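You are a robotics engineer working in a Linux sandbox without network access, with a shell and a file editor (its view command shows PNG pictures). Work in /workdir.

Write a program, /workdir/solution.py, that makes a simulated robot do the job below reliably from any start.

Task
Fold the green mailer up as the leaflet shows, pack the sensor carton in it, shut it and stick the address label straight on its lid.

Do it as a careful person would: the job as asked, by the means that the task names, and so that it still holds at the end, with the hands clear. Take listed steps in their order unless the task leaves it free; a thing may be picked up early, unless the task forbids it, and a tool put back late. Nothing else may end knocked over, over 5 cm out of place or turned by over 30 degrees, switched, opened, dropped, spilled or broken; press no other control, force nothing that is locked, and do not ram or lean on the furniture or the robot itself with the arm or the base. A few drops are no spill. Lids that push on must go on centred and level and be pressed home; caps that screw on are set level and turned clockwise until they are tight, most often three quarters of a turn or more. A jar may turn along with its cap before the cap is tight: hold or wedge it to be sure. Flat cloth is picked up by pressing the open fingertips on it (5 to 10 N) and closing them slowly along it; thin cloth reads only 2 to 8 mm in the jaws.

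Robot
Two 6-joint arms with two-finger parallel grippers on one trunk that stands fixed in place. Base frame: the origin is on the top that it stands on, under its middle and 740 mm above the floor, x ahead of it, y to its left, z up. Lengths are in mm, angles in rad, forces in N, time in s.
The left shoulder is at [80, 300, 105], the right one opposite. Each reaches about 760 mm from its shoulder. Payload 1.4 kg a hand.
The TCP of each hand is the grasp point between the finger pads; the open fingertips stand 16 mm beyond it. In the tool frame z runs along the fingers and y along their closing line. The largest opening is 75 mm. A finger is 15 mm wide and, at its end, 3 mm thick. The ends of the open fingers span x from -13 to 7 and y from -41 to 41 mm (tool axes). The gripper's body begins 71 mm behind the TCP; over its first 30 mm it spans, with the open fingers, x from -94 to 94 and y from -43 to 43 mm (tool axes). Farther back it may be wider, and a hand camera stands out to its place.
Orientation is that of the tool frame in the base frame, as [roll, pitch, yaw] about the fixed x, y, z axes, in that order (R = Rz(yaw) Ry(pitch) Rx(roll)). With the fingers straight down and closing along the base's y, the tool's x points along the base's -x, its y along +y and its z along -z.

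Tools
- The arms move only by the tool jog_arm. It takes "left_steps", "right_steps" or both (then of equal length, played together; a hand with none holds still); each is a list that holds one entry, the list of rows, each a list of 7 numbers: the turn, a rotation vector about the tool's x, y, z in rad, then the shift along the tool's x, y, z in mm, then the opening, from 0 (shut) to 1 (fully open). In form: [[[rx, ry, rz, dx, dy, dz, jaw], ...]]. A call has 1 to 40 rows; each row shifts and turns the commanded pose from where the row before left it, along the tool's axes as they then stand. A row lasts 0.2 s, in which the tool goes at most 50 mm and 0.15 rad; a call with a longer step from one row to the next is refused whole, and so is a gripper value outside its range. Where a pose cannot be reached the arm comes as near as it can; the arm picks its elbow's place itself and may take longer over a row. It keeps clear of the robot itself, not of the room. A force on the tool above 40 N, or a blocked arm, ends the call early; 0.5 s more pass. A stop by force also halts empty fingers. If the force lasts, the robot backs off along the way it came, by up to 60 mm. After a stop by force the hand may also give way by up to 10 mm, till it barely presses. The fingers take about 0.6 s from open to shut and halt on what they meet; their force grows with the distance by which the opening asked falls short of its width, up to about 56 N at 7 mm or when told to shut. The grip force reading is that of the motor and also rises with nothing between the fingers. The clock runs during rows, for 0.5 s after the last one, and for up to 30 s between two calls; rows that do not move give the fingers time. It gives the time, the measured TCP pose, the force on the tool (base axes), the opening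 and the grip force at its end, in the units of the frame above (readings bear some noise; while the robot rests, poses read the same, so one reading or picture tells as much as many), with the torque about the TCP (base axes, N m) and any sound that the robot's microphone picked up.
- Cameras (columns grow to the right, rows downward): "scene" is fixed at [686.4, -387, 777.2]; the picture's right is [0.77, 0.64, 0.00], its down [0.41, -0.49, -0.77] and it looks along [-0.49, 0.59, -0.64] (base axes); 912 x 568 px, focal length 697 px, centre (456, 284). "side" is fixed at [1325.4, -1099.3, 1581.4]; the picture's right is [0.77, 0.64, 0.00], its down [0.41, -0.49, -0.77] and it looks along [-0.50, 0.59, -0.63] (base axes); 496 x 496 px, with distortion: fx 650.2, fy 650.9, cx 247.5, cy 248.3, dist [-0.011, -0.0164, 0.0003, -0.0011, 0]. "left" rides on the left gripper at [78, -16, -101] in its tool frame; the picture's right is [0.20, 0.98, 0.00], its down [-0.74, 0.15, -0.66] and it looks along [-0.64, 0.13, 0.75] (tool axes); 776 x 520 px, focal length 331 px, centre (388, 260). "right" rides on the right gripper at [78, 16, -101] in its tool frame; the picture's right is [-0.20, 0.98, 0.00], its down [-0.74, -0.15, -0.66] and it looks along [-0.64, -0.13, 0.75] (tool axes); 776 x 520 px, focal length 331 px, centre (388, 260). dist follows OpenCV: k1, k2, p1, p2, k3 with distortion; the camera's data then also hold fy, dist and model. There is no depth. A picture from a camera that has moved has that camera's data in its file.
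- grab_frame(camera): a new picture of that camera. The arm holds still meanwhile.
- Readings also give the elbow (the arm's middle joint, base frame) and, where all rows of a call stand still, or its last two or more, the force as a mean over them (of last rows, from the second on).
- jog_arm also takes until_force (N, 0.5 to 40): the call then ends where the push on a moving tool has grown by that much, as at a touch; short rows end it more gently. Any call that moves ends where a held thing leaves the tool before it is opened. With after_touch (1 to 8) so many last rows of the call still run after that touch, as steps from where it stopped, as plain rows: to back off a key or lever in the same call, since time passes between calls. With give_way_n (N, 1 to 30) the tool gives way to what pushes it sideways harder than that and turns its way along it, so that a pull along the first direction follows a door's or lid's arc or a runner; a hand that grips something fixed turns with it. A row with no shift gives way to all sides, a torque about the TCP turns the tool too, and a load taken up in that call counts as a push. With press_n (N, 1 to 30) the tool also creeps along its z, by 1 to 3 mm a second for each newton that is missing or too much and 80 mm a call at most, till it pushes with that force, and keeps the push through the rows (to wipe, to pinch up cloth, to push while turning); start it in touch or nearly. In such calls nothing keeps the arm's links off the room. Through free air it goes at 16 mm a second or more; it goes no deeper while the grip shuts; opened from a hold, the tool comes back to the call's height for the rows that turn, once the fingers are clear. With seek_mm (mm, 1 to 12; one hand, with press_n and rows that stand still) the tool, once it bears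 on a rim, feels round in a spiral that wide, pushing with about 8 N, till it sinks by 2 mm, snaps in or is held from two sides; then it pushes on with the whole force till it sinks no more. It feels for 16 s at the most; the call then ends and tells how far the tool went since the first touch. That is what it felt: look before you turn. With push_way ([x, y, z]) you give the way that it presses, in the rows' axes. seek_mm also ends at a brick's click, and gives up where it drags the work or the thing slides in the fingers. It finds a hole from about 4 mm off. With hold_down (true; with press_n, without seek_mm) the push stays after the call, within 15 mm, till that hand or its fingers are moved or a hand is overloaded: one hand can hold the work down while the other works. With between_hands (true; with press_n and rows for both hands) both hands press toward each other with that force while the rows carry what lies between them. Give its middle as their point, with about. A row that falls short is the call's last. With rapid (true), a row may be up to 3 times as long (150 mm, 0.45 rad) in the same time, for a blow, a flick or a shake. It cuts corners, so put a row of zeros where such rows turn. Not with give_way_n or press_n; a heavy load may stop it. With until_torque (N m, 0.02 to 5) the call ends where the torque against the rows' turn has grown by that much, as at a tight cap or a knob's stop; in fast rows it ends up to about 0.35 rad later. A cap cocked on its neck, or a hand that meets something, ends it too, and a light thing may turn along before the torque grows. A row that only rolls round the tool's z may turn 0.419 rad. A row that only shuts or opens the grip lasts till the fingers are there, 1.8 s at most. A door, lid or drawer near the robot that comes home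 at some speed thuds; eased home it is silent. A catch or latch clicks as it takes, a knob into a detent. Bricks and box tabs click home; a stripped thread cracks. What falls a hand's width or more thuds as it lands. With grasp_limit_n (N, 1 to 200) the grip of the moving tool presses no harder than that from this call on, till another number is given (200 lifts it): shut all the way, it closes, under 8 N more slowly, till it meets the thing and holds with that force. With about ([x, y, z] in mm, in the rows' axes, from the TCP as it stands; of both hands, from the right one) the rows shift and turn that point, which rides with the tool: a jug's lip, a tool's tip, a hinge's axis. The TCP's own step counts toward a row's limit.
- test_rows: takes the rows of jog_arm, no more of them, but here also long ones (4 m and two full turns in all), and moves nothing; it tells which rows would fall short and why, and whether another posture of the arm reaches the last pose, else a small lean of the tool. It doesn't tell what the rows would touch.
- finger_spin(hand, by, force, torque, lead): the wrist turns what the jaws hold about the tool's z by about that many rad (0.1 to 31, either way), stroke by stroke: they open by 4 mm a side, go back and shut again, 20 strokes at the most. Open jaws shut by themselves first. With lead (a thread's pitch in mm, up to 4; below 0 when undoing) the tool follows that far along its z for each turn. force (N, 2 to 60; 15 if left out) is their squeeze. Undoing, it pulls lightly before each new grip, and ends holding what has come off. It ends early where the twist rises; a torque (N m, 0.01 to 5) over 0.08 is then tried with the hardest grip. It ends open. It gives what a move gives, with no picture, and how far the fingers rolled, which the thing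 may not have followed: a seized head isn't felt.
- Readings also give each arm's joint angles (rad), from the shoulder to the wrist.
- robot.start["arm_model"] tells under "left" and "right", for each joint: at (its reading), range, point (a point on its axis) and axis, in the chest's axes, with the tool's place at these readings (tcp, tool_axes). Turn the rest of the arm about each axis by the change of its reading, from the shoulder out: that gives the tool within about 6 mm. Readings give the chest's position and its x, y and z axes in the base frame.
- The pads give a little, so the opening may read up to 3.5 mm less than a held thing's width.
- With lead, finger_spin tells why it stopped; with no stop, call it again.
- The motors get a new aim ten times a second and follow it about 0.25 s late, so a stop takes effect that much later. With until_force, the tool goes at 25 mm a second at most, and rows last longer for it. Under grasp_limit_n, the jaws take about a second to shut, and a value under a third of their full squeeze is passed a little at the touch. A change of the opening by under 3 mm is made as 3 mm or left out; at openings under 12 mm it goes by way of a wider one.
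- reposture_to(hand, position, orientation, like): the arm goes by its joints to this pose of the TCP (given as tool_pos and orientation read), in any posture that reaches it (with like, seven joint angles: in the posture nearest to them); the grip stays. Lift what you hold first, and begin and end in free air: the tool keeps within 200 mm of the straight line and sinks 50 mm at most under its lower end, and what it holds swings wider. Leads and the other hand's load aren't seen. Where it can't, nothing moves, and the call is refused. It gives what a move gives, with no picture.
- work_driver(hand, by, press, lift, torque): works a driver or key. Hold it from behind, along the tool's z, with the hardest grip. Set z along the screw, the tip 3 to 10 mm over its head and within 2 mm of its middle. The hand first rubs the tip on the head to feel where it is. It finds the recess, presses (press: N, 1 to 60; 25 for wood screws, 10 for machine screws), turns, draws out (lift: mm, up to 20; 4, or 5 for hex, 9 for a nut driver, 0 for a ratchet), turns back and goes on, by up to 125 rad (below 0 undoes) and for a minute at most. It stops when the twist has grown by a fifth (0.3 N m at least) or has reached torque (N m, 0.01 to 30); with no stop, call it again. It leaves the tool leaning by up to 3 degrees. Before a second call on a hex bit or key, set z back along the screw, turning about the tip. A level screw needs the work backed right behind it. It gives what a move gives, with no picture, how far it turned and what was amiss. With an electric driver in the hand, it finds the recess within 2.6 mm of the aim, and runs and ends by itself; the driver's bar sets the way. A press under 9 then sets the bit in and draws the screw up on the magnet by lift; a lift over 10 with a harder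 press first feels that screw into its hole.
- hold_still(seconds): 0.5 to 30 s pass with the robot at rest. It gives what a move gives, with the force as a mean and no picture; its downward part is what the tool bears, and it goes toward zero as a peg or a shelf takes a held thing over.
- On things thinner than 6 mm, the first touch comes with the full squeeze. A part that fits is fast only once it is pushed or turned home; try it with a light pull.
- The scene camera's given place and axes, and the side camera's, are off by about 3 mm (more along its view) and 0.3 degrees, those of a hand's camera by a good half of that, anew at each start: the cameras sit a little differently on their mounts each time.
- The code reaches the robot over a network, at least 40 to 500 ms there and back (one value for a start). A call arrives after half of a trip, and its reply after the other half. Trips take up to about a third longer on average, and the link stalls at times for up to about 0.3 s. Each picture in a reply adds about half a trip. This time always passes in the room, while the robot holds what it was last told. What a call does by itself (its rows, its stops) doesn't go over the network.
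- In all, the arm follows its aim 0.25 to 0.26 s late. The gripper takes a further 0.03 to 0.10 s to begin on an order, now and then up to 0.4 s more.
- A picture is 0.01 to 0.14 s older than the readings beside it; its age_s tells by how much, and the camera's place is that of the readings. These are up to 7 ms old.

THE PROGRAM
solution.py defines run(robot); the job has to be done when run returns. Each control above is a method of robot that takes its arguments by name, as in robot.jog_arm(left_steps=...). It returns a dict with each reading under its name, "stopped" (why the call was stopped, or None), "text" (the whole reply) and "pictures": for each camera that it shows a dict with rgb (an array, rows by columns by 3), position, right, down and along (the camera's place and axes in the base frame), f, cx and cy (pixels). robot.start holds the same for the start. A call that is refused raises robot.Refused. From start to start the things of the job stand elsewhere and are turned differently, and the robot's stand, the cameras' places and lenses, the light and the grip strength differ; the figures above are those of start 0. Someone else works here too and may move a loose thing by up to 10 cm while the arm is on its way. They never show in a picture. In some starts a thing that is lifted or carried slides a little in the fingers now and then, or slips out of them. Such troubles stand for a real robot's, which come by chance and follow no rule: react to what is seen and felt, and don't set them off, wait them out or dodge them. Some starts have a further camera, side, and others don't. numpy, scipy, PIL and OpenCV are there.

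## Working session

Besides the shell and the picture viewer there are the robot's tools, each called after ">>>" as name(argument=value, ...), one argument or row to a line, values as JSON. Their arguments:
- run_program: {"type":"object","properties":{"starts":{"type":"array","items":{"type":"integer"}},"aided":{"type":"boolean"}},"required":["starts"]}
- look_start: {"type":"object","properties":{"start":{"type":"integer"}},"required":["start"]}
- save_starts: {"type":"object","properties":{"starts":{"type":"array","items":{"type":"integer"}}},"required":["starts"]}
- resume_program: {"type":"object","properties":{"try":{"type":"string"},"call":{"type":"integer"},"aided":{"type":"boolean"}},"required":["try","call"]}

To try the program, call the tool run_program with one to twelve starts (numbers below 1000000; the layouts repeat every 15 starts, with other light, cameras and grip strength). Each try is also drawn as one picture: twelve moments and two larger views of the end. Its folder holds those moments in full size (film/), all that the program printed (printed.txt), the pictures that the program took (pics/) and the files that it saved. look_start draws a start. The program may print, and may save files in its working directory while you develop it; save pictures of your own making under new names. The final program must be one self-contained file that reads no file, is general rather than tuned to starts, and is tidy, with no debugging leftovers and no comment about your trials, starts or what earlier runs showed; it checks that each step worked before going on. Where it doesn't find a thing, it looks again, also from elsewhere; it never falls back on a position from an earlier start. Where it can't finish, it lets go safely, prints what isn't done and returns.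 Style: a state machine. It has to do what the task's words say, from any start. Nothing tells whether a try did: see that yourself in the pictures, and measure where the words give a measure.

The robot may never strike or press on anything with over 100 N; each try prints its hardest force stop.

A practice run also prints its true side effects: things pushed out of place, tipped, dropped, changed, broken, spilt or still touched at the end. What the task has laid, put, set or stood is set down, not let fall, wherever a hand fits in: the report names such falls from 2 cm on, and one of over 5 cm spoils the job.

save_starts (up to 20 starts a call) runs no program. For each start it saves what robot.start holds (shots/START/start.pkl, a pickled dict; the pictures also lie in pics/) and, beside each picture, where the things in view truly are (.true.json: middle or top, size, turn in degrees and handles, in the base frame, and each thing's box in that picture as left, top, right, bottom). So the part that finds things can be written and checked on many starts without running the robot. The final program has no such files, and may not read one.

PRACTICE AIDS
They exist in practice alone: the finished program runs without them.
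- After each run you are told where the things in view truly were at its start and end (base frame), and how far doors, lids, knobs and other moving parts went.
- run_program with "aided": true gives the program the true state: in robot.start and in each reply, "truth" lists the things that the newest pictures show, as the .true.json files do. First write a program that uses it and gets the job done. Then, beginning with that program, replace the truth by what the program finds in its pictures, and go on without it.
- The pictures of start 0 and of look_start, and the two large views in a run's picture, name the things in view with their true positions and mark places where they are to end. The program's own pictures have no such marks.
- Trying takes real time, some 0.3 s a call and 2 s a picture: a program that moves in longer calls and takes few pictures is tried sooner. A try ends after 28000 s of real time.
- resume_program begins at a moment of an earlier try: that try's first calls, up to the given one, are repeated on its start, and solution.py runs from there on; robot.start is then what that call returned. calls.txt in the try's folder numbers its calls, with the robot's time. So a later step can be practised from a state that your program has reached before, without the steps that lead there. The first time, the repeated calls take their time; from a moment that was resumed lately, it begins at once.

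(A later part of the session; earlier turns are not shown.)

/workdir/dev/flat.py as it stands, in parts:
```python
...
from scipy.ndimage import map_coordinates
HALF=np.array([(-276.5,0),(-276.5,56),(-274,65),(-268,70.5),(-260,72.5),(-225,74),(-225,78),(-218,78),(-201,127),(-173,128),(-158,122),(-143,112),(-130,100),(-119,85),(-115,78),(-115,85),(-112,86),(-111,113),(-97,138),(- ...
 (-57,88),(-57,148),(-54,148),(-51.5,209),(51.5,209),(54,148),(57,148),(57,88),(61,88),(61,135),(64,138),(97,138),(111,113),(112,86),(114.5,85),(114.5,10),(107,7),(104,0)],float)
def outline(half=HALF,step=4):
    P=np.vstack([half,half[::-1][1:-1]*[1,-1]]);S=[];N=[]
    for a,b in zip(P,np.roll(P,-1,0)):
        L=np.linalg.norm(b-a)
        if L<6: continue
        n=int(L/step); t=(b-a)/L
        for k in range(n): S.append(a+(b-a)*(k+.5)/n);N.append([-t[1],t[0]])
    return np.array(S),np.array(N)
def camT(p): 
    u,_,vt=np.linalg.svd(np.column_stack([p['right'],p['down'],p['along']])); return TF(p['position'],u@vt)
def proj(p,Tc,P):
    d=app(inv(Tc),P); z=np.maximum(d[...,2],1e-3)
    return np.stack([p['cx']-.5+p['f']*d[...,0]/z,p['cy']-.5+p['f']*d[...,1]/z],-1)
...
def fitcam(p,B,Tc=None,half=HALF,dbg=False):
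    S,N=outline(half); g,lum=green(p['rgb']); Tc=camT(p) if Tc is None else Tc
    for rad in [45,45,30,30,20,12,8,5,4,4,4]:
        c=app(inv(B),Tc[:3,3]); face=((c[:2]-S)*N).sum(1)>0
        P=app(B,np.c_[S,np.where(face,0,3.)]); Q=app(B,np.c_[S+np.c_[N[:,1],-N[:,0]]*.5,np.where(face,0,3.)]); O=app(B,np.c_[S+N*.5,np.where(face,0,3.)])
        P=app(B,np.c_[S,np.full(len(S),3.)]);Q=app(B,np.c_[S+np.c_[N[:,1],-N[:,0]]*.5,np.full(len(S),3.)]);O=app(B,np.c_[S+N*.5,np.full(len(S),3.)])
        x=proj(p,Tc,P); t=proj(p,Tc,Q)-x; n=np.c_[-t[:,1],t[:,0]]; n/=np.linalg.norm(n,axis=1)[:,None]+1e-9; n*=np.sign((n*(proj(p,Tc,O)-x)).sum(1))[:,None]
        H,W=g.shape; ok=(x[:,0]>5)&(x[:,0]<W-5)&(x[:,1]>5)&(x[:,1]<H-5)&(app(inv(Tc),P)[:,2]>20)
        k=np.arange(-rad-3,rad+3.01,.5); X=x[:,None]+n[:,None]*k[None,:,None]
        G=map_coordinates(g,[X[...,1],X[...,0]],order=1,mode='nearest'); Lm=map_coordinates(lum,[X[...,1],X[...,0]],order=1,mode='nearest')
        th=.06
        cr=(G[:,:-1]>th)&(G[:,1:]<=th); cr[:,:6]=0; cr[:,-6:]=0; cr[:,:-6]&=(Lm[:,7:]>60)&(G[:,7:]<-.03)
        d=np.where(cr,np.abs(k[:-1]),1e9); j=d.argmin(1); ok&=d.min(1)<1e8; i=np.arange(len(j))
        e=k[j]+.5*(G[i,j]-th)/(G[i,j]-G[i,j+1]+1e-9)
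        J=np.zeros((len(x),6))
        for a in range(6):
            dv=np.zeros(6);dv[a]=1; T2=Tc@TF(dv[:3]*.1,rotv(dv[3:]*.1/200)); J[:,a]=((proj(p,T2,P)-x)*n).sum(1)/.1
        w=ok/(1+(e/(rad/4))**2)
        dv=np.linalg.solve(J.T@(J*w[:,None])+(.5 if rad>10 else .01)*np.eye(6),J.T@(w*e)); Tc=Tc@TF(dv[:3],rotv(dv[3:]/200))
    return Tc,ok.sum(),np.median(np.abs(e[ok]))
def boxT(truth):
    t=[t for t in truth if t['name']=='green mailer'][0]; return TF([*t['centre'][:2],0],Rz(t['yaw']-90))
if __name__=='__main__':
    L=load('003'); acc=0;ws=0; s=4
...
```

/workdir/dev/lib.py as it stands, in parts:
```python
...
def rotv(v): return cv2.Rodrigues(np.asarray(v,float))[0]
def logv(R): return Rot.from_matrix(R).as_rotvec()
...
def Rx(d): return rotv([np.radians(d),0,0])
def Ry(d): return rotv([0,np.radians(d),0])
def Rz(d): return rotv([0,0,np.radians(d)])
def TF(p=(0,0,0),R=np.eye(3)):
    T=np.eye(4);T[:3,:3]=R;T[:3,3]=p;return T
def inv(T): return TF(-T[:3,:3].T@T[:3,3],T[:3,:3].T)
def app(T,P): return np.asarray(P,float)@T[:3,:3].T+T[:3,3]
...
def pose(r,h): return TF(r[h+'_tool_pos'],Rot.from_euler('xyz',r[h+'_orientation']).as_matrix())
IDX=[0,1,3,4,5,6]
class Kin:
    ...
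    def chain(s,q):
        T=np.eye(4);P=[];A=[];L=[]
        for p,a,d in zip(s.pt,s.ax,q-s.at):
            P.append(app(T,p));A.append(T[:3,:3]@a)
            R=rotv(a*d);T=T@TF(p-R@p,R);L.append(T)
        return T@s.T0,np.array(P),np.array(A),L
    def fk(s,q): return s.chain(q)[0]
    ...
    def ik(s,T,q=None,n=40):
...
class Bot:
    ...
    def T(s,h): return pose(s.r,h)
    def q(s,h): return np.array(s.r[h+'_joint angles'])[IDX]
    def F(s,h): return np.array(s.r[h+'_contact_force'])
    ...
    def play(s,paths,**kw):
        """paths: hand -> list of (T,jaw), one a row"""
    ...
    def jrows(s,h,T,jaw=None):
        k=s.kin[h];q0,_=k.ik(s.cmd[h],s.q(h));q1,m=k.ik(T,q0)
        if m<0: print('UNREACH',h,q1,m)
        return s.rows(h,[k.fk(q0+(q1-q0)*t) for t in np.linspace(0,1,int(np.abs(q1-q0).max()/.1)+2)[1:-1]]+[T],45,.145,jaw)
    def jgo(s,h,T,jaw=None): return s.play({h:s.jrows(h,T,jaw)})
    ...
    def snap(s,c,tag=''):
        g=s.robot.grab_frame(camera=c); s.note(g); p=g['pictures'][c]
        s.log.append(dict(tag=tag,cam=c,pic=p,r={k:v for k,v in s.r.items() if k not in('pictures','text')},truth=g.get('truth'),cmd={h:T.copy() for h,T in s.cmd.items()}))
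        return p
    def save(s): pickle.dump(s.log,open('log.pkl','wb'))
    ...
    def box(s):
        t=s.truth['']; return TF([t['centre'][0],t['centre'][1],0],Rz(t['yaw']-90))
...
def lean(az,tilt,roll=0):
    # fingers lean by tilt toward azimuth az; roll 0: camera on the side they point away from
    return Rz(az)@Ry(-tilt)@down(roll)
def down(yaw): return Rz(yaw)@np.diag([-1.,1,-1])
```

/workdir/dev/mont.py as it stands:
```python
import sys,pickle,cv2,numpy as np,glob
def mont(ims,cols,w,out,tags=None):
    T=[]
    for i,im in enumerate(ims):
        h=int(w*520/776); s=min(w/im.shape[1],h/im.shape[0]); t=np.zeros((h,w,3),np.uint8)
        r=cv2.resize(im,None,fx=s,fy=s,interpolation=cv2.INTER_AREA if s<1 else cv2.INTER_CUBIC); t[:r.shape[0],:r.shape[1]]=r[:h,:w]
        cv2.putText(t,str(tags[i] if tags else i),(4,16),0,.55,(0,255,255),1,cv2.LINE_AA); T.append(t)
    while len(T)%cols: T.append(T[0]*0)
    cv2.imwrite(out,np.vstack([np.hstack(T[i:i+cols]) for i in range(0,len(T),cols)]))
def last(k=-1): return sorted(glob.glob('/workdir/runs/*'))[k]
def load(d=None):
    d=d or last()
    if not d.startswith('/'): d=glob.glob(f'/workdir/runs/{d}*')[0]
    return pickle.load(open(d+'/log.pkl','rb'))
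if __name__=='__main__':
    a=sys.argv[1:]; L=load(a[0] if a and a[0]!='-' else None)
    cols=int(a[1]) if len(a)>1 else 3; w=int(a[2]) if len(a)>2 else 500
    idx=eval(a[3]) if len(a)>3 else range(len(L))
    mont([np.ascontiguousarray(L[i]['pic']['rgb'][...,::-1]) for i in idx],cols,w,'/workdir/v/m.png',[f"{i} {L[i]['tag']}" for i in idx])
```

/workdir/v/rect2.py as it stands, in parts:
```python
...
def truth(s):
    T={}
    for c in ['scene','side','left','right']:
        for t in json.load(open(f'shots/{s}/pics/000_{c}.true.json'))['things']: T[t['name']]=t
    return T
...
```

```bash
cd /workdir/dev; cat > exp.py <<'E'
from lib import *
import flat
def run(robot):
    b=Bot(robot); L,R='left','right'; rng=np.random.default_rng(1)
    b.snap('scene'); B=b.box(); Y=b.truth['']['yaw']-90; W=lambda *p: app(B,p)
    home={h:b.cmd[h].copy() for h in (L,R)}
    for h in (L,R):
        k=b.kin[h]; n=0; CT=inv(pose(robot.start,h))@flat.camT(robot.start['pictures'][h])
        if h==R: b.jgo(L,TF((300,480,130),lean(40,10)))
        while n<22:
            base=np.array([60,300 if h==L else -300]); p=np.r_[rng.uniform(190,400),rng.uniform(-20,340),rng.uniform(50,190)]
            az=np.degrees(np.arctan2(*(p[:2]-base)[::-1]))
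            T=TF(p,Rz(az)@Ry(-rng.uniform(-5,45))@Rx(rng.uniform(-40,40))@down(rng.uniform(-110,110)))
            q,m=k.ik(T,b.q(h))
            if m<.05 or np.linalg.norm(p[:2]-base)<220 or np.abs(q-b.q(h)).max()>1.4: continue
            S,_=flat.outline(); x=flat.proj(robot.start['pictures'][h],T@CT,app(B,np.c_[S,S[:,0]*0]))
            ok=(x[:,0]>0)&(x[:,0]<776)&(x[:,1]>0)&(x[:,1]<230)
            if ok.sum()<130 or (T@CT)[2,3]<70: continue
            try:
                rows=b.jrows(h,T)
                if min(min(r[0][2,3],(r[0]@CT)[2,3],app(r[0],(-94,0,-71))[2]) for r in rows)<48: continue
            except Exception: continue
            old=b.cmd[h].copy()
            try: b.play({h:rows+rows[-1:]})
            except RuntimeError: b.cmd[h]=old; continue
            b.snap(h,'cal'); n+=1
    b.save()
E
```

```text
(no output)
```

>>> run_program(
  starts=[10,14],
  aided=true,
)

```text
start 10: the program ran to its end; ended at 161 s after 135 calls; force stops 0; side effects: none; picture: runs/008_start10/film.png
truly, at the start (base frame, mm): green mailer middle [287.0, 187.0, 2.0], turned 66.0 degrees; sensor carton middle [126.0, -119.0, 16.0], turned 89.0 degrees; green mailer inside top [283.0, 189.0, 3.0], turned 66.0 degrees; address label middle [140.0, 551.0, 75.0], turned 89.0 degrees; green mailer right front ear middle [408.0, 254.0, 2.0], turned to -0.0 degrees (shut 90.0, open 0.0); green mailer right wall top middle [347.0, 325.0, 2.0], turned to 0.0 degrees (shut 90.0, open 0.0); green mailer right outer wall middle [334.0, 295.0, 2.0], turned to -0.0 degrees (shut 90.0, open 0.0); green mailer right inner wall middle [359.0, 354.0, 2.0], turned to 0.0 degrees (shut 90.0, open 0.0); green mailer front wall middle [365.0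, 153.0, 2.0], turned to 0.0 degrees (shut 90.0, open 0.0); green mailer right back ear middle [253.0, 322.0, 2.0], turned to 0.0 degrees (shut 90.0, open 0.0); green mailer back wall middle [208.0, 222.0, 2.0], turned to -0.0 degrees (shut 90.0, open 0.0); green mailer right lid wing middle [170.0, 346.0, 2.0], turned to 0.0 degrees (shut 90.0, open 0.0); green mailer left front ear middle [320.0, 53.0, 2.0], turned to -0.0 degrees (shut 90.0, open 0.0); green mailer left outer wall middle [240.0, 80.0, 2.0], turned to -0.0 degrees (shut 90.0, open 0.0); green mailer lid middle [131.0, 255.0, 2.0], turned to -0.0 degrees (shut 90.0, open 0.0); green mailer left back ear middle [166.0, 121.0, 2.0], turned to 0.0 degrees (shut 90.0, open 0.0)
truly, at the end (base frame, mm): green mailer middle [287.0, 187.0, 2.0], turned 66.0 degrees; sensor carton middle [126.0, -119.0, 16.0], turned 89.0 degrees; green mailer inside top [283.0, 189.0, 3.0], turned 66.0 degrees; address label middle [140.0, 551.0, 75.0], turned 89.0 degrees; green mailer left front ear middle [320.0, 53.0, 2.0], turned to -0.0 degrees (shut 90.0, open 0.0); green mailer front wall middle [365.0, 153.0, 2.0], turned to 0.0 degrees (shut 90.0, open 0.0); green mailer left outer wall middle [240.0, 80.0, 2.0], turned to -0.0 degrees (shut 90.0, open 0.0); green mailer left wall top middle [227.0, 50.0, 2.0], turned to 0.0 degrees (shut 90.0, open 0.0); green mailer right inner wall middle [359.0, 354.0, 2.0], turned to 0.0 degrees (shut 90.0, open 0.0); green mailer left inner wall middle [214.0, 21.0, 2.0], turned to 0.0 degrees (shut 90.0, open 0.0); green mailer left back ear middle [166.0, 121.0, 2.0], turned to 0.0 degrees (shut 90.0, open 0.0); green mailer right wall top middle [347.0, 325.0, 2.0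], turned to 0.0 degrees (shut 90.0, open 0.0); green mailer right back ear middle [253.0, 322.0, 2.0], turned to 0.0 degrees (shut 90.0, open 0.0); green mailer back wall middle [208.0, 222.0, 2.0], turned to -0.0 degrees (shut 90.0, open 0.0); green mailer right outer wall middle [334.0, 295.0, 2.0], turned to -0.0 degrees (shut 90.0, open 0.0); green mailer right lid wing middle [170.0, 346.0, 2.0], turned to 0.0 degrees (shut 90.0, open 0.0)
truly, parts that move: green mailer right front ear turns from 90 (shut) to 0 (open) degrees: -0 at the start, -0 to -0 on the way, -0 at the end; green mailer right wall top turns from 90 (shut) to 0 (open) degrees: 0 at the start, 0 to 0 on the way, 0 at the end; green mailer right outer wall turns from 90 (shut) to 0 (open) degrees: -0 at the start, -0 to -0 on the way, -0 at the end; green mailer right inner wall turns from 90 (shut) to 0 (open) degrees: 0 at the start, 0 to 0 on the way, 0 at the end; green mailer front wall turns from 90 (shut) to 0 (open) degrees: 0 at the start, 0 to 0 on the way, 0 at the end; green mailer right back ear turns from 90 (shut) to 0 (open) degrees: 0 at the start, 0 to 0 on the way, 0 at the end; green mailer back wall turns from 90 (shut) to 0 (open) degrees: -0 at the start, -0 to -0 on the way, -0 at the end; green mailer right lid wing turns from 90 (shut) to 0 (open) degrees: 0 at the start, 0 to 0 on the way, 0 at the end

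start 14: the program ran to its end; ended at 146 s after 135 calls; force stops 0; side effects: none; picture: runs/008_start14/film.png
truly, at the start (base frame, mm): green mailer middle [241.0, 208.0, 2.0], turned 58.0 degrees; sensor carton middle [125.0, -127.0, 16.0], turned 89.0 degrees; green mailer inside top [237.0, 210.0, 3.0], turned 58.0 degrees; address label middle [131.0, 543.0, 75.0], turned 89.0 degrees; green mailer right front ear middle [370.0, 257.0, 2.0], turned to -0.0 degrees (shut 90.0, open 0.0); green mailer right wall top middle [320.0, 335.0, 2.0], turned to 0.0 degrees (shut 90.0, open 0.0); green mailer right inner wall middle [337.0, 362.0, 2.0], turned to 0.0 degrees (shut 90.0, open 0.0); green mailer right outer wall middle [303.0, 308.0, 2.0], turned to -0.0 degrees (shut 90.0, open 0.0); green mailer front wall middle [313.0, 163.0, 2.0], turned to 0.0 degrees (shut 90.0, open 0.0); green mailer right back ear middle [227.0, 346.0, 2.0], turned to 0.0 degrees (shut 90.0, open 0.0); green mailer back wall middle [168.0, 253.0, 2.0], turned to -0.0 degrees (shut 90.0, open 0.0); green mailer right lid wing middle [148.0, 382.0, 2.0], turned to 0.0 degrees (shut 90.0, open 0.0); green mailer left front ear middle [254.0, 70.0, 2.0], turned to -0.0 degrees (shut 90.0, open 0.0); green mailer left outer wall middle [178.0, 108.0, 2.0], turned to -0.0 degrees (shut 90.0, open 0.0); green mailer lid middle [97.0, 298.0, 2.0], turned to -0.0 degrees (shut 90.0, open 0.0); green mailer left back ear middle [111.0, 159.0, 2.0], turned to 0.0 degrees (shut 90.0, open 0.0)
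truly, at the end (base frame, mm): green mailer middle [241.0, 208.0, 2.0], turned 58.0 degrees; sensor carton middle [125.0, -127.0, 16.0], turned 89.0 degrees; green mailer inside top [237.0, 210.0, 3.0], turned 58.0 degrees; address label middle [131.0, 543.0, 75.0], turned 89.0 degrees; green mailer left front ear middle [254.0, 70.0, 2.0], turned to -0.0 degrees (shut 90.0, open 0.0); green mailer front wall middle [313.0, 163.0, 2.0], turned to 0.0 degrees (shut 90.0, open 0.0); green mailer left outer wall middle [178.0, 108.0, 2.0], turned to -0.0 degrees (shut 90.0, open 0.0); green mailer left wall top middle [161.0, 81.0, 2.0], turned to 0.0 degrees (shut 90.0, open 0.0); green mailer left inner wall middle [144.0, 54.0, 2.0], turned to 0.0 degrees (shut 90.0, open 0.0); green mailer right inner wall middle [337.0, 362.0, 2.0], turned to 0.0 degrees (shut 90.0, open 0.0); green mailer left back ear middle [111.0, 159.0, 2.0], turned to 0.0 degrees (shut 90.0, open 0.0); green mailer right wall top middle [320.0, 335.0, 2.0], turned to 0.0 degrees (shut 90.0, open 0.0); green mailer right back ear middle [227.0, 346.0, 2.0], turned to 0.0 degrees (shut 90.0, open 0.0); green mailer back wall middle [168.0, 253.0, 2.0], turned to -0.0 degrees (shut 90.0, open 0.0); green mailer right outer wall middle [303.0, 308.0, 2.0], turned to -0.0 degrees (shut 90.0, open 0.0); green mailer right front ear middle [370.0, 257.0, 2.0], turned to -0.0 degrees (shut 90.0, open 0.0)
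truly, parts that move: green mailer right front ear turns from 90 (shut) to 0 (open) degrees: -0 at the start, -0 to -0 on the way, -0 at the end; green mailer right wall top turns from 90 (shut) to 0 (open) degrees: 0 at the start, 0 to 0 on the way, 0 at the end; green mailer right inner wall turns from 90 (shut) to 0 (open) degrees: 0 at the start, 0 to 0 on the way, 0 at the end; green mailer right outer wall turns from 90 (shut) to 0 (open) degrees: -0 at the start, -0 to -0 on the way, -0 at the end; green mailer front wall turns from 90 (shut) to 0 (open) degrees: 0 at the start, 0 to 0 on the way, 0 at the end; green mailer right back ear turns from 90 (shut) to 0 (open) degrees: 0 at the start, 0 to 0 on the way, 0 at the end; green mailer back wall turns from 90 (shut) to 0 (open) degrees: -0 at the start, -0 to -0 on the way, -0 at the end; green mailer right lid wing turns from 90 (shut) to 0 (open) degrees: 0 at the start, 0 to 0 on the way, 0 at the end
```

```bash
cd /workdir/dev; cat > cal.py <<'E'
from lib import *
import flat,sys
from mont import load
from scipy.optimize import least_squares
LOC={'front wall':(85.4,0),'left front ear':(84.2,-109.9),'right front ear':(84.2,109.9),'left outer wall':(0,-117.5),'right outer wall':(0,117.5),'left wall top':(0,-149.9),'right wall top':(0,149.9),'left inner wall':(0,-181.6),'right inner wall':(0,181.6),'back wall':(-85.7,0),'left back ear':(-84.2,-109.9),'right back ear':(-84.2,109.9),'':(0,0)}
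def boxT(truth):
    A=[];Bp=[]
    for t in truth:
        n=t['name'].replace('green mailer','').strip()
        if n in LOC: A.append(LOC[n]);Bp.append(t['centre'][:2])
    A=np.array(A)@[1,1j];Bp=np.array(Bp)@[1,1j]; r=((Bp-Bp.mean())*np.conj(A-A.mean())).sum(); r/=abs(r); c=Bp.mean()-r*A.mean()
    return TF([c.real,c.imag,0],Rz(np.degrees(np.angle(r))))
if __name__=='__main__':
  out={}
  for s in (10,14):
    L=load(f'008_start{s}'); st=pickle.load(open(f'../shots/{s}/start.pkl','rb')); B=boxT(L[0]['truth'])
    for h in ('left','right'):
        k=Kin(st,h); D=[]
        for l in L:
            if l['cam']!=h: continue
            Tc,n,e=flat.fitcam(l['pic'],B); T=pose(l['r'],h); q=np.array(l['r'][h+'_joint angles'])[IDX]
            qr,_=k.ik(T,q); qc,_=k.ik(l['cmd'][h],q); CT=inv(T)@flat.camT(l['pic'])
            qt,_=k.ik(Tc@inv(CT),q)
            D.append(dict(q=q,qr=qr,qc=qc,qt=qt,n=n,e=e,Tc=Tc,CT=CT,T=T))
        out[s,h]=(k,D)
  pickle.dump(out,open('cal.pkl','wb'))
  for (s,h),(k,D) in out.items():
    print(s,h,'ik-q',np.degrees(np.std([d['qr']-d['q'] for d in D],0)).round(2).tolist(),'CT',D[0]['CT'][:3,3],np.std([d['CT'][:3,3] for d in D],0))
    g=[d for d in D if d['e']<.5 and d['n']>80]
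    E=np.degrees([d['qt']-d['qr'] for d in g]); print('  true-read',len(g),E.mean(0).round(2).tolist(),E.std(0).round(2).tolist())
    E=np.degrees([d['qc']-d['qr'] for d in D]); print('  cmd-read',E.mean(0).round(2).tolist(),E.std(0).round(2).tolist())
    def res(x,g):
        r=[]
        for d in g:
            T=k.fk(d['qr']+x[:6]/1000); Tt=d['Tc']@inv(d['CT']@TF(x[6:9],rotv(x[9:12]/1000)))
            r.append(np.r_[app(T,(0,0,16))-app(Tt,(0,0,16)),logv(T[:3,:3]@Tt[:3,:3].T)*100])
        return np.array(r)
    x=least_squares(lambda x:np.r_[res(x,g).ravel(),x[6:9]/1.5,x[9:]/3],np.zeros(12)).x
    print('  fit',np.degrees(x[:6]/1000).round(2).tolist(),x[6:9],np.degrees(x[9:]/1000).round(2).tolist(),'rms',res(x,g).std(0).round(2).tolist())
E
python3 cal.py
```

```text
10 left ik-q [0.06, 0.06, 0.06, 0.07, 0.06, 0.08] CT [  77.9  -16.2 -101.2] [0.2 0.3 0.2]
  true-read 20 [-0.9, 0.62, -0.33, 1.02, -1.12, 0.28] [0.93, 0.8, 0.9, 0.91, 0.93, 1.0]
  cmd-read [-0.08, -0.01, -0.03, -0.08, -0.01, -0.05] [0.3, 0.4, 0.38, 0.3, 0.34, 0.3]
  fit [-0.76, 0.31, -0.12, 0.81, -0.86, 0.52] [-1.2 -0.4 -0.2] [-0.03, -0.14, -0.07] rms [2.47, 2.53, 2.2, 0.95, 0.87, 0.88]
10 right ik-q [0.04, 0.06, 0.07, 0.07, 0.05, 0.04] CT [  78.6   16.6 -101.7] [0.8 0.5 0.3]
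  true-read 21 [0.23, 0.28, -0.52, 1.19, 2.03, 2.3] [0.22, 0.45, 0.8, 0.65, 0.41, 0.32]
  cmd-read [0.01, 0.04, -0.07, -0.02, 0.0, 0.02] [0.18, 0.4, 0.45, 0.51, 0.33, 0.36]
  fit [0.22, 0.29, -0.17, 0.85, 2.16, 2.39] [ 0.6  1.3 -0.4] [0.02, 0.08, 0.05] rms [1.14, 0.99, 0.8, 0.45, 0.37, 0.45]
14 left ik-q [0.06, 0.07, 0.06, 0.06, 0.05, 0.09] CT [  77.4  -15.7 -100.9] [0.1 0.2 0.1]
  true-read 0 nan nan
  cmd-read [0.18, -0.02, 0.08, -0.05, 0.11, 0.16] [0.34, 0.47, 0.48, 0.42, 0.35, 0.44]
  fit [0.0, 0.0, 0.0, 0.0, 0.0, 0.0] [0. 0. 0.] [0.0, 0.0, 0.0] rms nan
14 right ik-q [0.04, 0.07, 0.08, 0.07, 0.06, 0.05] CT [  77.1   16.6 -100.8] [0.4 0.5 0.3]
  true-read 21 [1.1, -1.52, 1.68, -2.37, 0.45, -0.6] [0.28, 0.65, 1.03, 0.98, 0.36, 0.24]
  cmd-read [-0.04, 0.06, -0.29, 0.13, 0.0, 0.09] [0.22, 0.39, 0.48, 0.39, 0.33, 0.29]
  fit [0.87, -1.11, 1.69, -2.45, -0.18, -0.97] [ 1.6  1.7 -0.6] [-0.18, -0.07, -0.12] rms [1.29, 1.4, 2.4, 0.66, 0.5, 0.26]
numpy/_core/fromnumeric.py:3860: RuntimeWarning: Mean of empty slice.
  return _methods._mean(a, axis=axis, dtype=dtype,
numpy/_core/_methods.py:144: RuntimeWarning: invalid value encountered in scalar divide
  ret = ret.dtype.type(ret / rcount)
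/workdir/dev/cal.py:30: RuntimeWarning: Mean of empty slice.
  E=np.degrees([d['qt']-d['qr'] for d in g]); print('  true-read',len(g),E.mean(0).round(2).tolist(),E.std(0).round(2).tolist())
numpy/_core/_methods.py:222: RuntimeWarning: Degrees of freedom <= 0 for slice
  ret = _var(a, axis=axis, dtype=dtype, out=out, ddof=ddof,
numpy/_core/_methods.py:180: RuntimeWarning: invalid value encountered in divide
  arrmean = um.true_divide(arrmean, div, out=arrmean,
numpy/_core/_methods.py:214: RuntimeWarning: invalid value encountered in scalar divide
  ret = ret.dtype.type(ret / rcount)
```

```bash
cd /workdir/dev; cat > t2.py <<'E'
from lib import *
np.set_printoptions(precision=2,suppress=True,linewidth=200)
out=pickle.load(open('cal.pkl','rb'))
for key in [(10,'left'),(10,'right')]:
    k,D=out[key]; pq=k.at; print(key)
    for d in D:
        print(f"{d['n']:4d} {d['e']:.2f}",' '.join(f'{x:5.2f}' for x in d['q']),'|',''.join('+' if x>0 else '-' for x in d['q']-pq),'|',' '.join(f'{x:5.1f}' for x in np.degrees(d['qt']-d['qr'])),'|',' '.join(f'{x:5.1f}' for x in np.degrees(d['qc']-d['qr']))); pq=d['q']
print([round(d['e'],2) for d in out[14,'left'][1]])
E
python3 t2.py; python3 mont.py 008_start14 3 500 "[1,2,3,30,31,32]"
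```

```text
(10, 'left')
  55 0.17 -0.28 -0.62  2.60  0.47  1.19 -0.45 | --+--- |  -0.1   1.9  -0.1  -0.6  -1.3   0.9 |  -0.1  -0.3   0.2  -0.3  -0.1  -0.0
 149 0.26  0.10 -0.13  1.83  1.21  1.51 -0.47 | ++-++- |  -0.9   0.6  -0.5   1.1  -1.5   0.5 |   0.2   0.0  -0.1   0.1   0.0  -0.1
 115 0.20  0.20 -0.09  2.24  0.52  0.74 -1.10 | +++--- |  -1.4   0.4  -0.5   1.8  -1.2   0.2 |   0.1   0.7   0.0  -0.3  -0.6  -0.4
 136 0.53  0.78 -0.36  2.40  0.70  1.19 -1.01 | +-++++ |  -2.8   1.6  -1.3   3.0  -2.3  -2.3 |   0.1  -0.4   0.3   0.3   0.3   0.1
 137 0.26 -0.38 -0.37  2.34  0.82  0.83 -1.63 | ---+-- |  -0.0   1.2  -0.3   0.6  -1.2   1.0 |  -0.5  -0.0  -0.1  -0.2  -0.5  -0.2
 148 0.37  0.61 -0.59  2.39  0.93  1.17 -1.63 | +-+++- |  -2.5   0.5  -0.1   1.8  -1.8  -1.2 |   0.3  -0.1   0.2  -0.1   0.3  -0.0
  95 0.28  0.44 -0.71  2.54  0.54  1.48 -0.73 | --+-++ |  -2.8   1.6   0.3  -0.4  -3.8  -1.5 |  -0.3  -0.1   0.3  -0.5   0.2   0.4
  96 0.16  0.56  0.38  1.28  1.41  1.32  0.02 | ++-+-+ |   0.2  -1.2   1.7  -0.7   0.4   2.0 |   0.1   0.3  -0.2   0.1  -0.2   0.4
 173 0.26  0.67 -0.15  2.09  1.16  2.21 -0.53 | +-+-+- |  -1.9  -0.0   0.4  -0.3  -1.7  -1.0 |   0.2  -0.7   0.4  -0.1   0.4  -0.2
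 123 0.46  1.01 -0.59  2.52  0.64  1.41 -1.52 | +-+--- |  -2.1   0.1   0.1   1.9  -1.5  -0.9 |   0.3  -0.2   0.2  -0.2  -0.0  -0.3
 118 0.19  0.58  0.12  1.56  1.24  1.65 -0.41 | -+-+++ |   0.9  -0.0   0.1   1.0   0.3   2.3 |  -0.5   0.5  -1.0   0.6   0.1   0.1
 106 0.41  0.72  0.31  1.23  1.35  1.60 -1.11 | ++-+-- |  -0.1   0.5  -1.4   2.5   0.2   1.2 |  -0.1   0.1  -0.2   0.1  -0.2  -0.4
 169 0.30  0.16 -0.23  1.91  1.04  1.66 -1.59 | --+-+- |  -0.7   0.5  -0.4   1.3  -1.7   0.2 |  -0.8  -0.4   0.0   0.1  -0.3  -0.8
 172 0.29 -0.05 -0.07  1.66  1.35  1.22 -1.55 | -+-+-+ |  -0.9  -0.0  -0.3   1.5  -1.2   0.3 |  -0.5   0.1  -0.3   0.1  -0.5  -0.1
 128 0.27  1.04  0.09  1.63  1.32  1.93 -0.25 | ++--++ |  -0.4  -0.8   1.6   0.0  -0.4   1.0 |   0.0   0.5  -0.2  -0.1   0.5   0.1
 138 0.33  0.37 -0.24  1.84  1.31  1.88  1.03 | --+--+ |  -0.4   1.1  -1.0   1.4  -0.9   0.5 |  -0.1  -0.6   0.6  -0.3  -0.2   0.3
 139 0.31  0.35  0.07  1.71  1.38  1.75  0.94 | -+-+-- |  -1.0   1.2  -1.6   1.5  -1.2   0.0 |  -0.2   0.5  -0.4   0.1  -0.4  -0.2
 106 0.49  0.25 -0.07  2.19  1.21  2.21  1.96 | --+-++ |  -0.1   1.3  -1.0   0.8  -0.5   0.4 |  -0.3  -0.3   0.4  -0.5   0.3   0.1
 221 0.46  0.59 -0.51  2.15  1.01  1.20  1.02 | +----- |  -2.0   0.6  -0.5   1.7  -1.5  -0.6 |  -0.0  -0.4  -0.1  -0.4  -0.2  -0.1
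 110 0.14  1.13 -0.32  2.44  0.43  2.20  0.18 | +++-+- |  -1.0   1.8  -0.1  -0.3  -0.5   0.7 |   0.1   0.4   0.3  -0.6   0.6  -0.3
 166 0.26 -0.17  0.25  1.62  1.38  1.14 -0.95 | -+-+-- |  -0.6   2.0  -1.5   1.0  -2.0  -0.5 |  -0.1   0.7  -0.5   0.3  -0.3  -0.1
 126 0.28  0.26  0.18  1.42  1.34  1.45 -0.51 | +---++ |  -0.3   1.1  -1.7   2.2  -0.6   1.1 |   0.4  -0.2  -0.5  -0.2   0.5   0.5
(10, 'right')
 130 0.28  1.31  0.34  1.42  1.15  2.01  0.86 | +-+-++ |   0.1   0.3  -0.6   0.9   1.9   2.2 |   0.1   0.0  -0.1  -0.2   0.2   0.5
 126 0.27  1.30  0.11  1.77  0.60  2.08 -0.08 | --+-+- |  -0.3  -0.7   1.1  -0.5   0.9   1.4 |  -0.1  -0.3   0.2  -0.3   0.1  -0.2
 216 0.32  1.09 -0.02  1.85  0.69  1.35 -0.35 | --++-- |   0.3  -0.1  -0.2   1.3   2.1   2.2 |  -0.0  -0.4   0.3   0.4  -0.1  -0.3
 128 0.31  1.09  0.37  1.55  0.62  1.28  0.24 | -+---+ |   0.1   0.4  -0.8   1.6   1.9   1.9 |   0.1   0.3  -0.1  -0.5  -0.1   0.3
 115 0.21  0.83  0.39  1.25  1.08  1.49  0.25 | -+-+++ |  -0.1   0.6  -0.8   1.1   1.4   2.0 |  -0.0   0.6  -0.8   0.5   0.3   0.3
 188 0.43  1.13  0.77  0.86  1.18  1.33 -1.12 | ++-+-- |   0.2   0.4  -0.6   1.3   2.3   2.6 |   0.1   0.3  -0.1   0.1  -0.2  -0.4
 245 0.42  1.17  0.14  1.49  1.30  1.55 -1.01 | +-++++ |   0.1   0.5  -1.0   1.5   2.2   2.4 |   0.2  -0.1  -0.1   0.5   0.5   0.5
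 187 0.31  0.74  0.53  1.21  1.33  1.07 -0.11 | -+-+-+ |   0.2   1.2  -2.0   2.1   2.2   2.0 |  -0.2   0.3  -0.2   0.1  -0.3   0.2
 184 0.41  1.13  0.26  1.65  1.02  1.64  0.72 | +-+-++ |   0.1   0.3  -0.6   0.9   2.4   2.3 |   0.3  -0.0   0.1  -0.2   0.5   0.4
 164 0.49  0.91  0.46  1.61  0.61  1.06  1.60 | -+---+ |   0.5   0.6  -1.0   1.5   2.7   2.3 |   0.1   0.7  -0.5  -0.3  -0.4   0.3
 116 0.18  0.70  0.55  1.34  0.81  0.99  0.73 | -+-+-- |   0.2   1.1  -1.9   2.3   2.0   2.2 |  -0.2   0.6  -0.8   0.7  -0.5  -0.4
 104 0.43  1.33  0.62  1.18  0.60  2.00 -0.08 | ++--+- |   0.1  -0.5   1.0   0.1   1.3   2.1 |   0.0  -0.0   0.7  -1.3   0.4  -0.5
 123 0.22  1.34  0.62  1.20  0.80  2.23  0.67 | +-++++ |  -0.0   0.1  -0.2   0.8   1.5   2.1 |   0.2  -0.2  -0.1   0.5   0.4   0.4
 164 0.27  1.24  0.59  1.21  0.88  1.47 -0.69 | --++-- |   0.6  -0.2   0.6   0.5   2.4   2.6 |  -0.1  -0.6   0.4  -0.1  -0.2  -0.3
 242 0.29  1.21  0.67  0.87  1.46  1.77 -0.71 | -+-++- |   0.6   0.7  -1.3   1.5   2.3   2.8 |  -0.0   0.0   0.2  -0.1   0.2   0.0
 260 0.25  0.73  0.11  1.89  0.51  0.90 -1.49 | --+--- |   0.4   0.2  -0.3   1.3   2.3   2.6 |  -0.1  -0.6   0.7  -0.4  -0.2  -0.5
 219 0.53  1.21  0.22  1.64  1.18  1.61 -1.10 | ++-+++ |   0.2   0.3  -0.6   1.3   2.3   2.5 |   0.2   0.5  -0.8   0.7   0.1   0.2
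 135 0.29  0.92  0.42  1.30  0.78  1.44 -0.83 | -+---+ |   0.4   0.4  -1.0   1.7   2.1   2.6 |  -0.1   0.4  -0.2  -0.6  -0.1   0.2
 149 0.29  0.89  0.24  1.85  0.41  1.23 -0.25 | --+--+ |   0.4  -0.1  -0.5   1.9   2.3   2.4 |  -0.2  -0.5   0.3  -0.2  -0.2   0.3
 251 0.25  0.63  0.40  1.48  1.08  0.89 -0.63 | -+-+-- |   0.3   0.5  -1.0   1.6   2.3   2.2 |  -0.2   0.5  -0.9   0.9  -0.5  -0.5
 188 0.31  1.16  0.35  1.77  0.28  1.78 -1.78 | +-+-+- |   0.2  -0.0   0.3   0.7   2.0   2.7 |   0.5  -0.3   0.0  -0.3   0.6  -0.4
 239 0.40  1.13  0.56  1.06  1.22  1.58 -1.65 | -+-+-+ |   0.5   0.0   0.1   0.7   2.2   2.6 |  -0.2  -0.2   0.4  -0.2  -0.3   0.2
[np.float64(nan), np.float64(nan), np.float64(0.43), np.float64(0.12), np.float64(0.18), np.float64(0.19), np.float64(0.0), np.float64(0.09), np.float64(0.13), np.float64(0.26), np.float64(0.33), np.float64(0.04), np.float64(0.0), np.float64(0.0), np.float64(0.18), np.float64(0.14), np.float64(1.51), np.float64(nan), np.float64(0.0), np.float64(0.44), np.float64(nan), np.float64(nan)]
```

View /workdir/v/m.png

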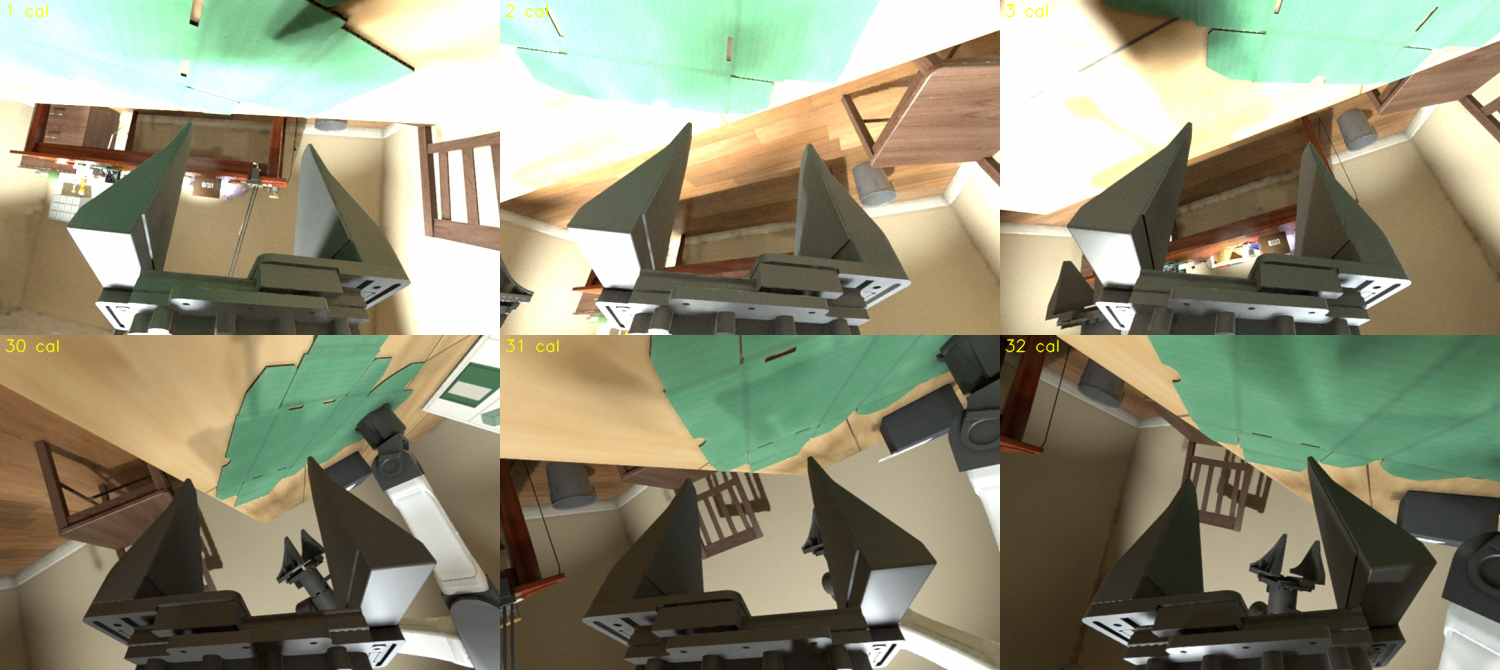

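```bash
cd /workdir/dev; python3 - <<'E'
s=open('flat.py').read()
s=s.replace("(G[:,7:]<-.03)","(G[:,7:]<.02)").replace("th=.06","th=.05")
s=s.replace("    return Tc,ok.sum(),np.median(np.abs(e[ok]))","    fitcam.H=J.T@(J*w[:,None])\n    return Tc,ok.sum(),np.median(np.abs(e[ok]))")
s=s.replace("(-173,128),(-158,122)","(-164,127),(-155,121)").replace("(-57,88),(-57,148)","(-58,88),(-58,147)").replace("(57,148),(57,88)","(58,147),(58,88)").replace("(-54,148)","(-54,147.5)").replace("(54,148)","(54,147.5)").replace("(-61,135),(-61,88)","(-60.5,135),(-60,88)").replace("(61,88),(61,135)","(60,88),(60.5,135)").replace("(-225,74)","(-225,73.5)")
open('flat.py','w').write(s)
s=open('cal.py').read()
s=s.replace("T=T))","T=T,H=flat.fitcam.H))")
open('cal.py','w').write(s)
E
python3 cal.py 2>/dev/null | grep fit
cat > t2.py <<'E'
from lib import *
np.set_printoptions(precision=2,suppress=True,linewidth=200)
out=pickle.load(open('cal.pkl','rb'))
def skew(v): return np.array([[0,-v[2],v[1]],[v[2],0,-v[0]],[-v[1],v[0],0]])
def feats(k,d,pq,model):
    T,P,A,Ls=k.chain(d['qr']); C=T@d['CT']; c=C[:3,3]; Rc=C[:3,:3]
    tw=lambda a,p:np.r_[Rc.T@np.cross(a,c-p),Rc.T@a*200]
    tr=lambda a:np.r_[Rc.T@a,0,0,0]
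    F=[];S=[]
    for i in range(6): F.append(tw(A[i],P[i]));S.append(.035)
    for a in np.eye(3): F.append(np.r_[a,0,0,0]);S.append(1.5);F.append(np.r_[0,0,0,a*200]);S.append(.003)
    if 'base' in model:
        for a in np.eye(3): F.append(tr(a));S.append(2);F.append(tw(a,P[0]));S.append(.01)
    if 'dh' in model:
        for i in range(6):
            for a in Ls[i][:3,:3].T: F.append(tr(a));S.append(1.);F.append(tw(a,P[i]));S.append(.005)
    m=[(P[2]+P[1])/2,(P[2]+P[3])/2,P[3],P[4],P[5],app(T,(-44,0,-90))]; ms=[1.4,1,.4,.4,.4,.7]; own=[1,2,3,3,4,5]
    tau=[sum(mm*np.cross(x-P[i],[0,0,-9.8])@A[i] for x,mm,o in zip(m,ms,own) if o>=i)/1000 for i in range(6)]
    if 'grav' in model:
        for i in range(1,5): F.append(tw(A[i],P[i])*tau[i]);S.append(.004 if i<3 else .02)
    if 'gsign' in model:
        for i in range(1,6): F.append(tw(A[i],P[i])*np.tanh(tau[i]/.05));S.append(.005)
    if 'dir' in model:
        for i in range(6): F.append(tw(A[i],P[i])*np.tanh((d['q']-pq)[i]/.02));S.append(.005)
    if 'lin' in model:
        for i in range(6): F.append(tw(A[i],P[i])*(d['q']-k.at)[i]);S.append(.02)
    for n in (1,2,3):
      if f'sin{n}' in model:
        for i in range(6):
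            for f in (np.sin,np.cos): F.append(tw(A[i],P[i])*f(n*d['q'][i]));S.append(.01)
    D=inv(C)@d['Tc']; y=np.r_[D[:3,3],logv(D[:3,:3])*200]
    G=np.c_[Rc,-skew(app(T,(0,0,16))-c)@Rc/200]
    return np.array(F).T*S,y,G
for model in ['','base','base dh','base grav','base gsign','base dir','base lin','base sin1','base sin2','base sin3','base lin dir','base lin grav','base lin dh','base sin1 dir grav','base sin1 sin2 dir grav gsign dh']:
    row=[]
    for key,(k,D) in out.items():
        X=[];pq=k.at
        for d in D:
            if d['e']<.7 and d['n']>80:
                F,y,G=feats(k,d,pq,model); Cv=np.linalg.inv(d['H']/1.5**2)+np.eye(6)*.3**2; X.append((F,y,G,np.linalg.inv(Cv)))
            pq=d['q']
        Hs=sum(F.T@W@F for F,y,G,W in X)+np.eye(X[0][0].shape[1]); bs=sum(F.T@W@y for F,y,G,W in X)
        E=[G@(y-F@np.linalg.solve(Hs-F.T@W@F,bs-F.T@W@y)) for F,y,G,W in X]
        ev=-.5*(sum(y@W@y for F,y,G,W in X)-bs@np.linalg.solve(Hs,bs))-.5*np.linalg.slogdet(Hs)[1]
        row.append(f"{np.sqrt(np.mean(np.square(E),0))} {ev:6.0f}")
        if model=='base lin dir': print(key,np.linalg.solve(Hs,bs)[-12:])
    print(f'{model:18s}',' '.join(row))
E
python3 t2.py
```

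```text
  fit [-0.83, 0.33, -0.03, 0.82, -0.89, 0.47] [-0.8  0.1  0.2] [-0.02, -0.14, -0.09] rms [2.32, 2.46, 2.03, 0.92, 0.8, 0.77]
  fit [0.24, 0.39, -0.33, 0.94, 2.2, 2.42] [ 0.5  1.2 -0.3] [0.03, 0.09, 0.06] rms [1.11, 0.86, 0.74, 0.37, 0.44, 0.42]
  fit [0.24, 0.98, -1.46, 1.69, 0.59, -1.97] [ 1.1 -1.9  0. ] [0.07, 0.06, 0.01] rms [1.68, 1.55, 2.35, 1.21, 0.62, 0.62]
  fit [0.83, -1.02, 1.71, -2.5, -0.37, -1.0] [ 1.6  1.9 -0.3] [-0.21, -0.11, -0.15] rms [1.24, 1.31, 2.36, 0.65, 0.5, 0.27]
                   [3.03 2.79 2.2 ]   -625 [1.36 0.93 0.78]   -206 [2.04 2.05 3.09]   -617 [2.09 1.75 2.86]   -552
base               [1.77 1.61 1.82]   -184 [1.15 0.78 0.71]   -165 [1.56 1.7  1.9 ]   -200 [1.37 1.15 1.34]   -164
base dh            [1.86 1.76 1.86]   -186 [1.2  0.77 0.57]   -158 [1.58 1.85 1.81]   -194 [1.51 1.18 1.3 ]   -162
base grav          [1.79 1.67 1.72]   -162 [1.02 0.7  0.63]   -149 [1.58 1.77 1.99]   -173 [1.37 1.09 1.35]   -151
base gsign         [1.72 1.52 1.76]   -160 [1.16 0.79 0.71]   -167 [1.58 1.55 1.94]   -178 [1.38 1.18 1.36]   -161
base dir           [1.77 1.4  1.8 ]   -153 [0.93 0.75 0.68]   -133 [1.54 1.71 1.93]   -193 [1.12 1.02 1.3 ]   -131
base lin           [1.68 1.71 1.73]   -169 [1.1  0.74 0.66]   -149 [1.41 1.77 1.91]   -188 [1.38 1.07 1.3 ]   -158
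base sin1          [1.7  1.71 1.78]   -168 [1.12 0.76 0.68]   -147 [1.38 1.78 1.91]   -184 [1.39 1.08 1.35]   -154
base sin2          [1.71 1.75 1.83]   -173 [1.12 0.77 0.68]   -154 [1.4  1.77 1.95]   -188 [1.41 1.12 1.35]   -161
base sin3          [1.74 1.78 1.81]   -177 [1.12 0.79 0.68]   -159 [1.45 1.76 1.97]   -192 [1.4  1.14 1.28]   -166
(10, 'left') [-0.65  0.04  0.01 -0.02 -0.12 -0.14 -0.08 -0.06 -0.   -0.32 -0.37  0.01]
(10, 'right') [-0.47 -0.05 -0.04  0.14 -0.04 -0.03 -0.04  0.3   0.1  -0.32 -0.37 -0.06]
(14, 'left') [-0.5   0.04 -0.06 -0.09 -0.23 -0.05 -0.08 -0.35  0.24 -0.02 -0.37 -0.03]
(14, 'right') [-0.49 -0.03 -0.04 -0.09  0.04 -0.05  0.06  0.2  -0.14 -0.35 -0.44 -0.  ]
base lin dir       [1.7  1.48 1.75]   -157 [0.86 0.67 0.69]   -129 [1.54 1.66 1.9 ]   -191 [1.12 0.99 1.29]   -129
base lin grav      [1.78 1.68 1.66]   -159 [1.07 0.72 0.6 ]   -148 [1.47 1.83 1.91]   -165 [1.4  1.09 1.37]   -161
base lin dh        [1.72 1.8  1.83]   -175 [1.17 0.79 0.62]   -153 [1.54 1.93 1.77]   -179 [1.51 1.17 1.3 ]   -166
base sin1 dir grav [1.82 1.42 1.75]   -146 [0.85 0.64 0.61]   -127 [1.59 1.71 1.87]   -169 [1.15 1.03 1.38]   -132
base sin1 sin2 dir grav gsign dh [1.72 1.41 1.85]   -163 [0.85 0.63 0.63]   -145 [1.55 1.69 1.86]   -175 [1.12 1.11 1.35]   -150
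```

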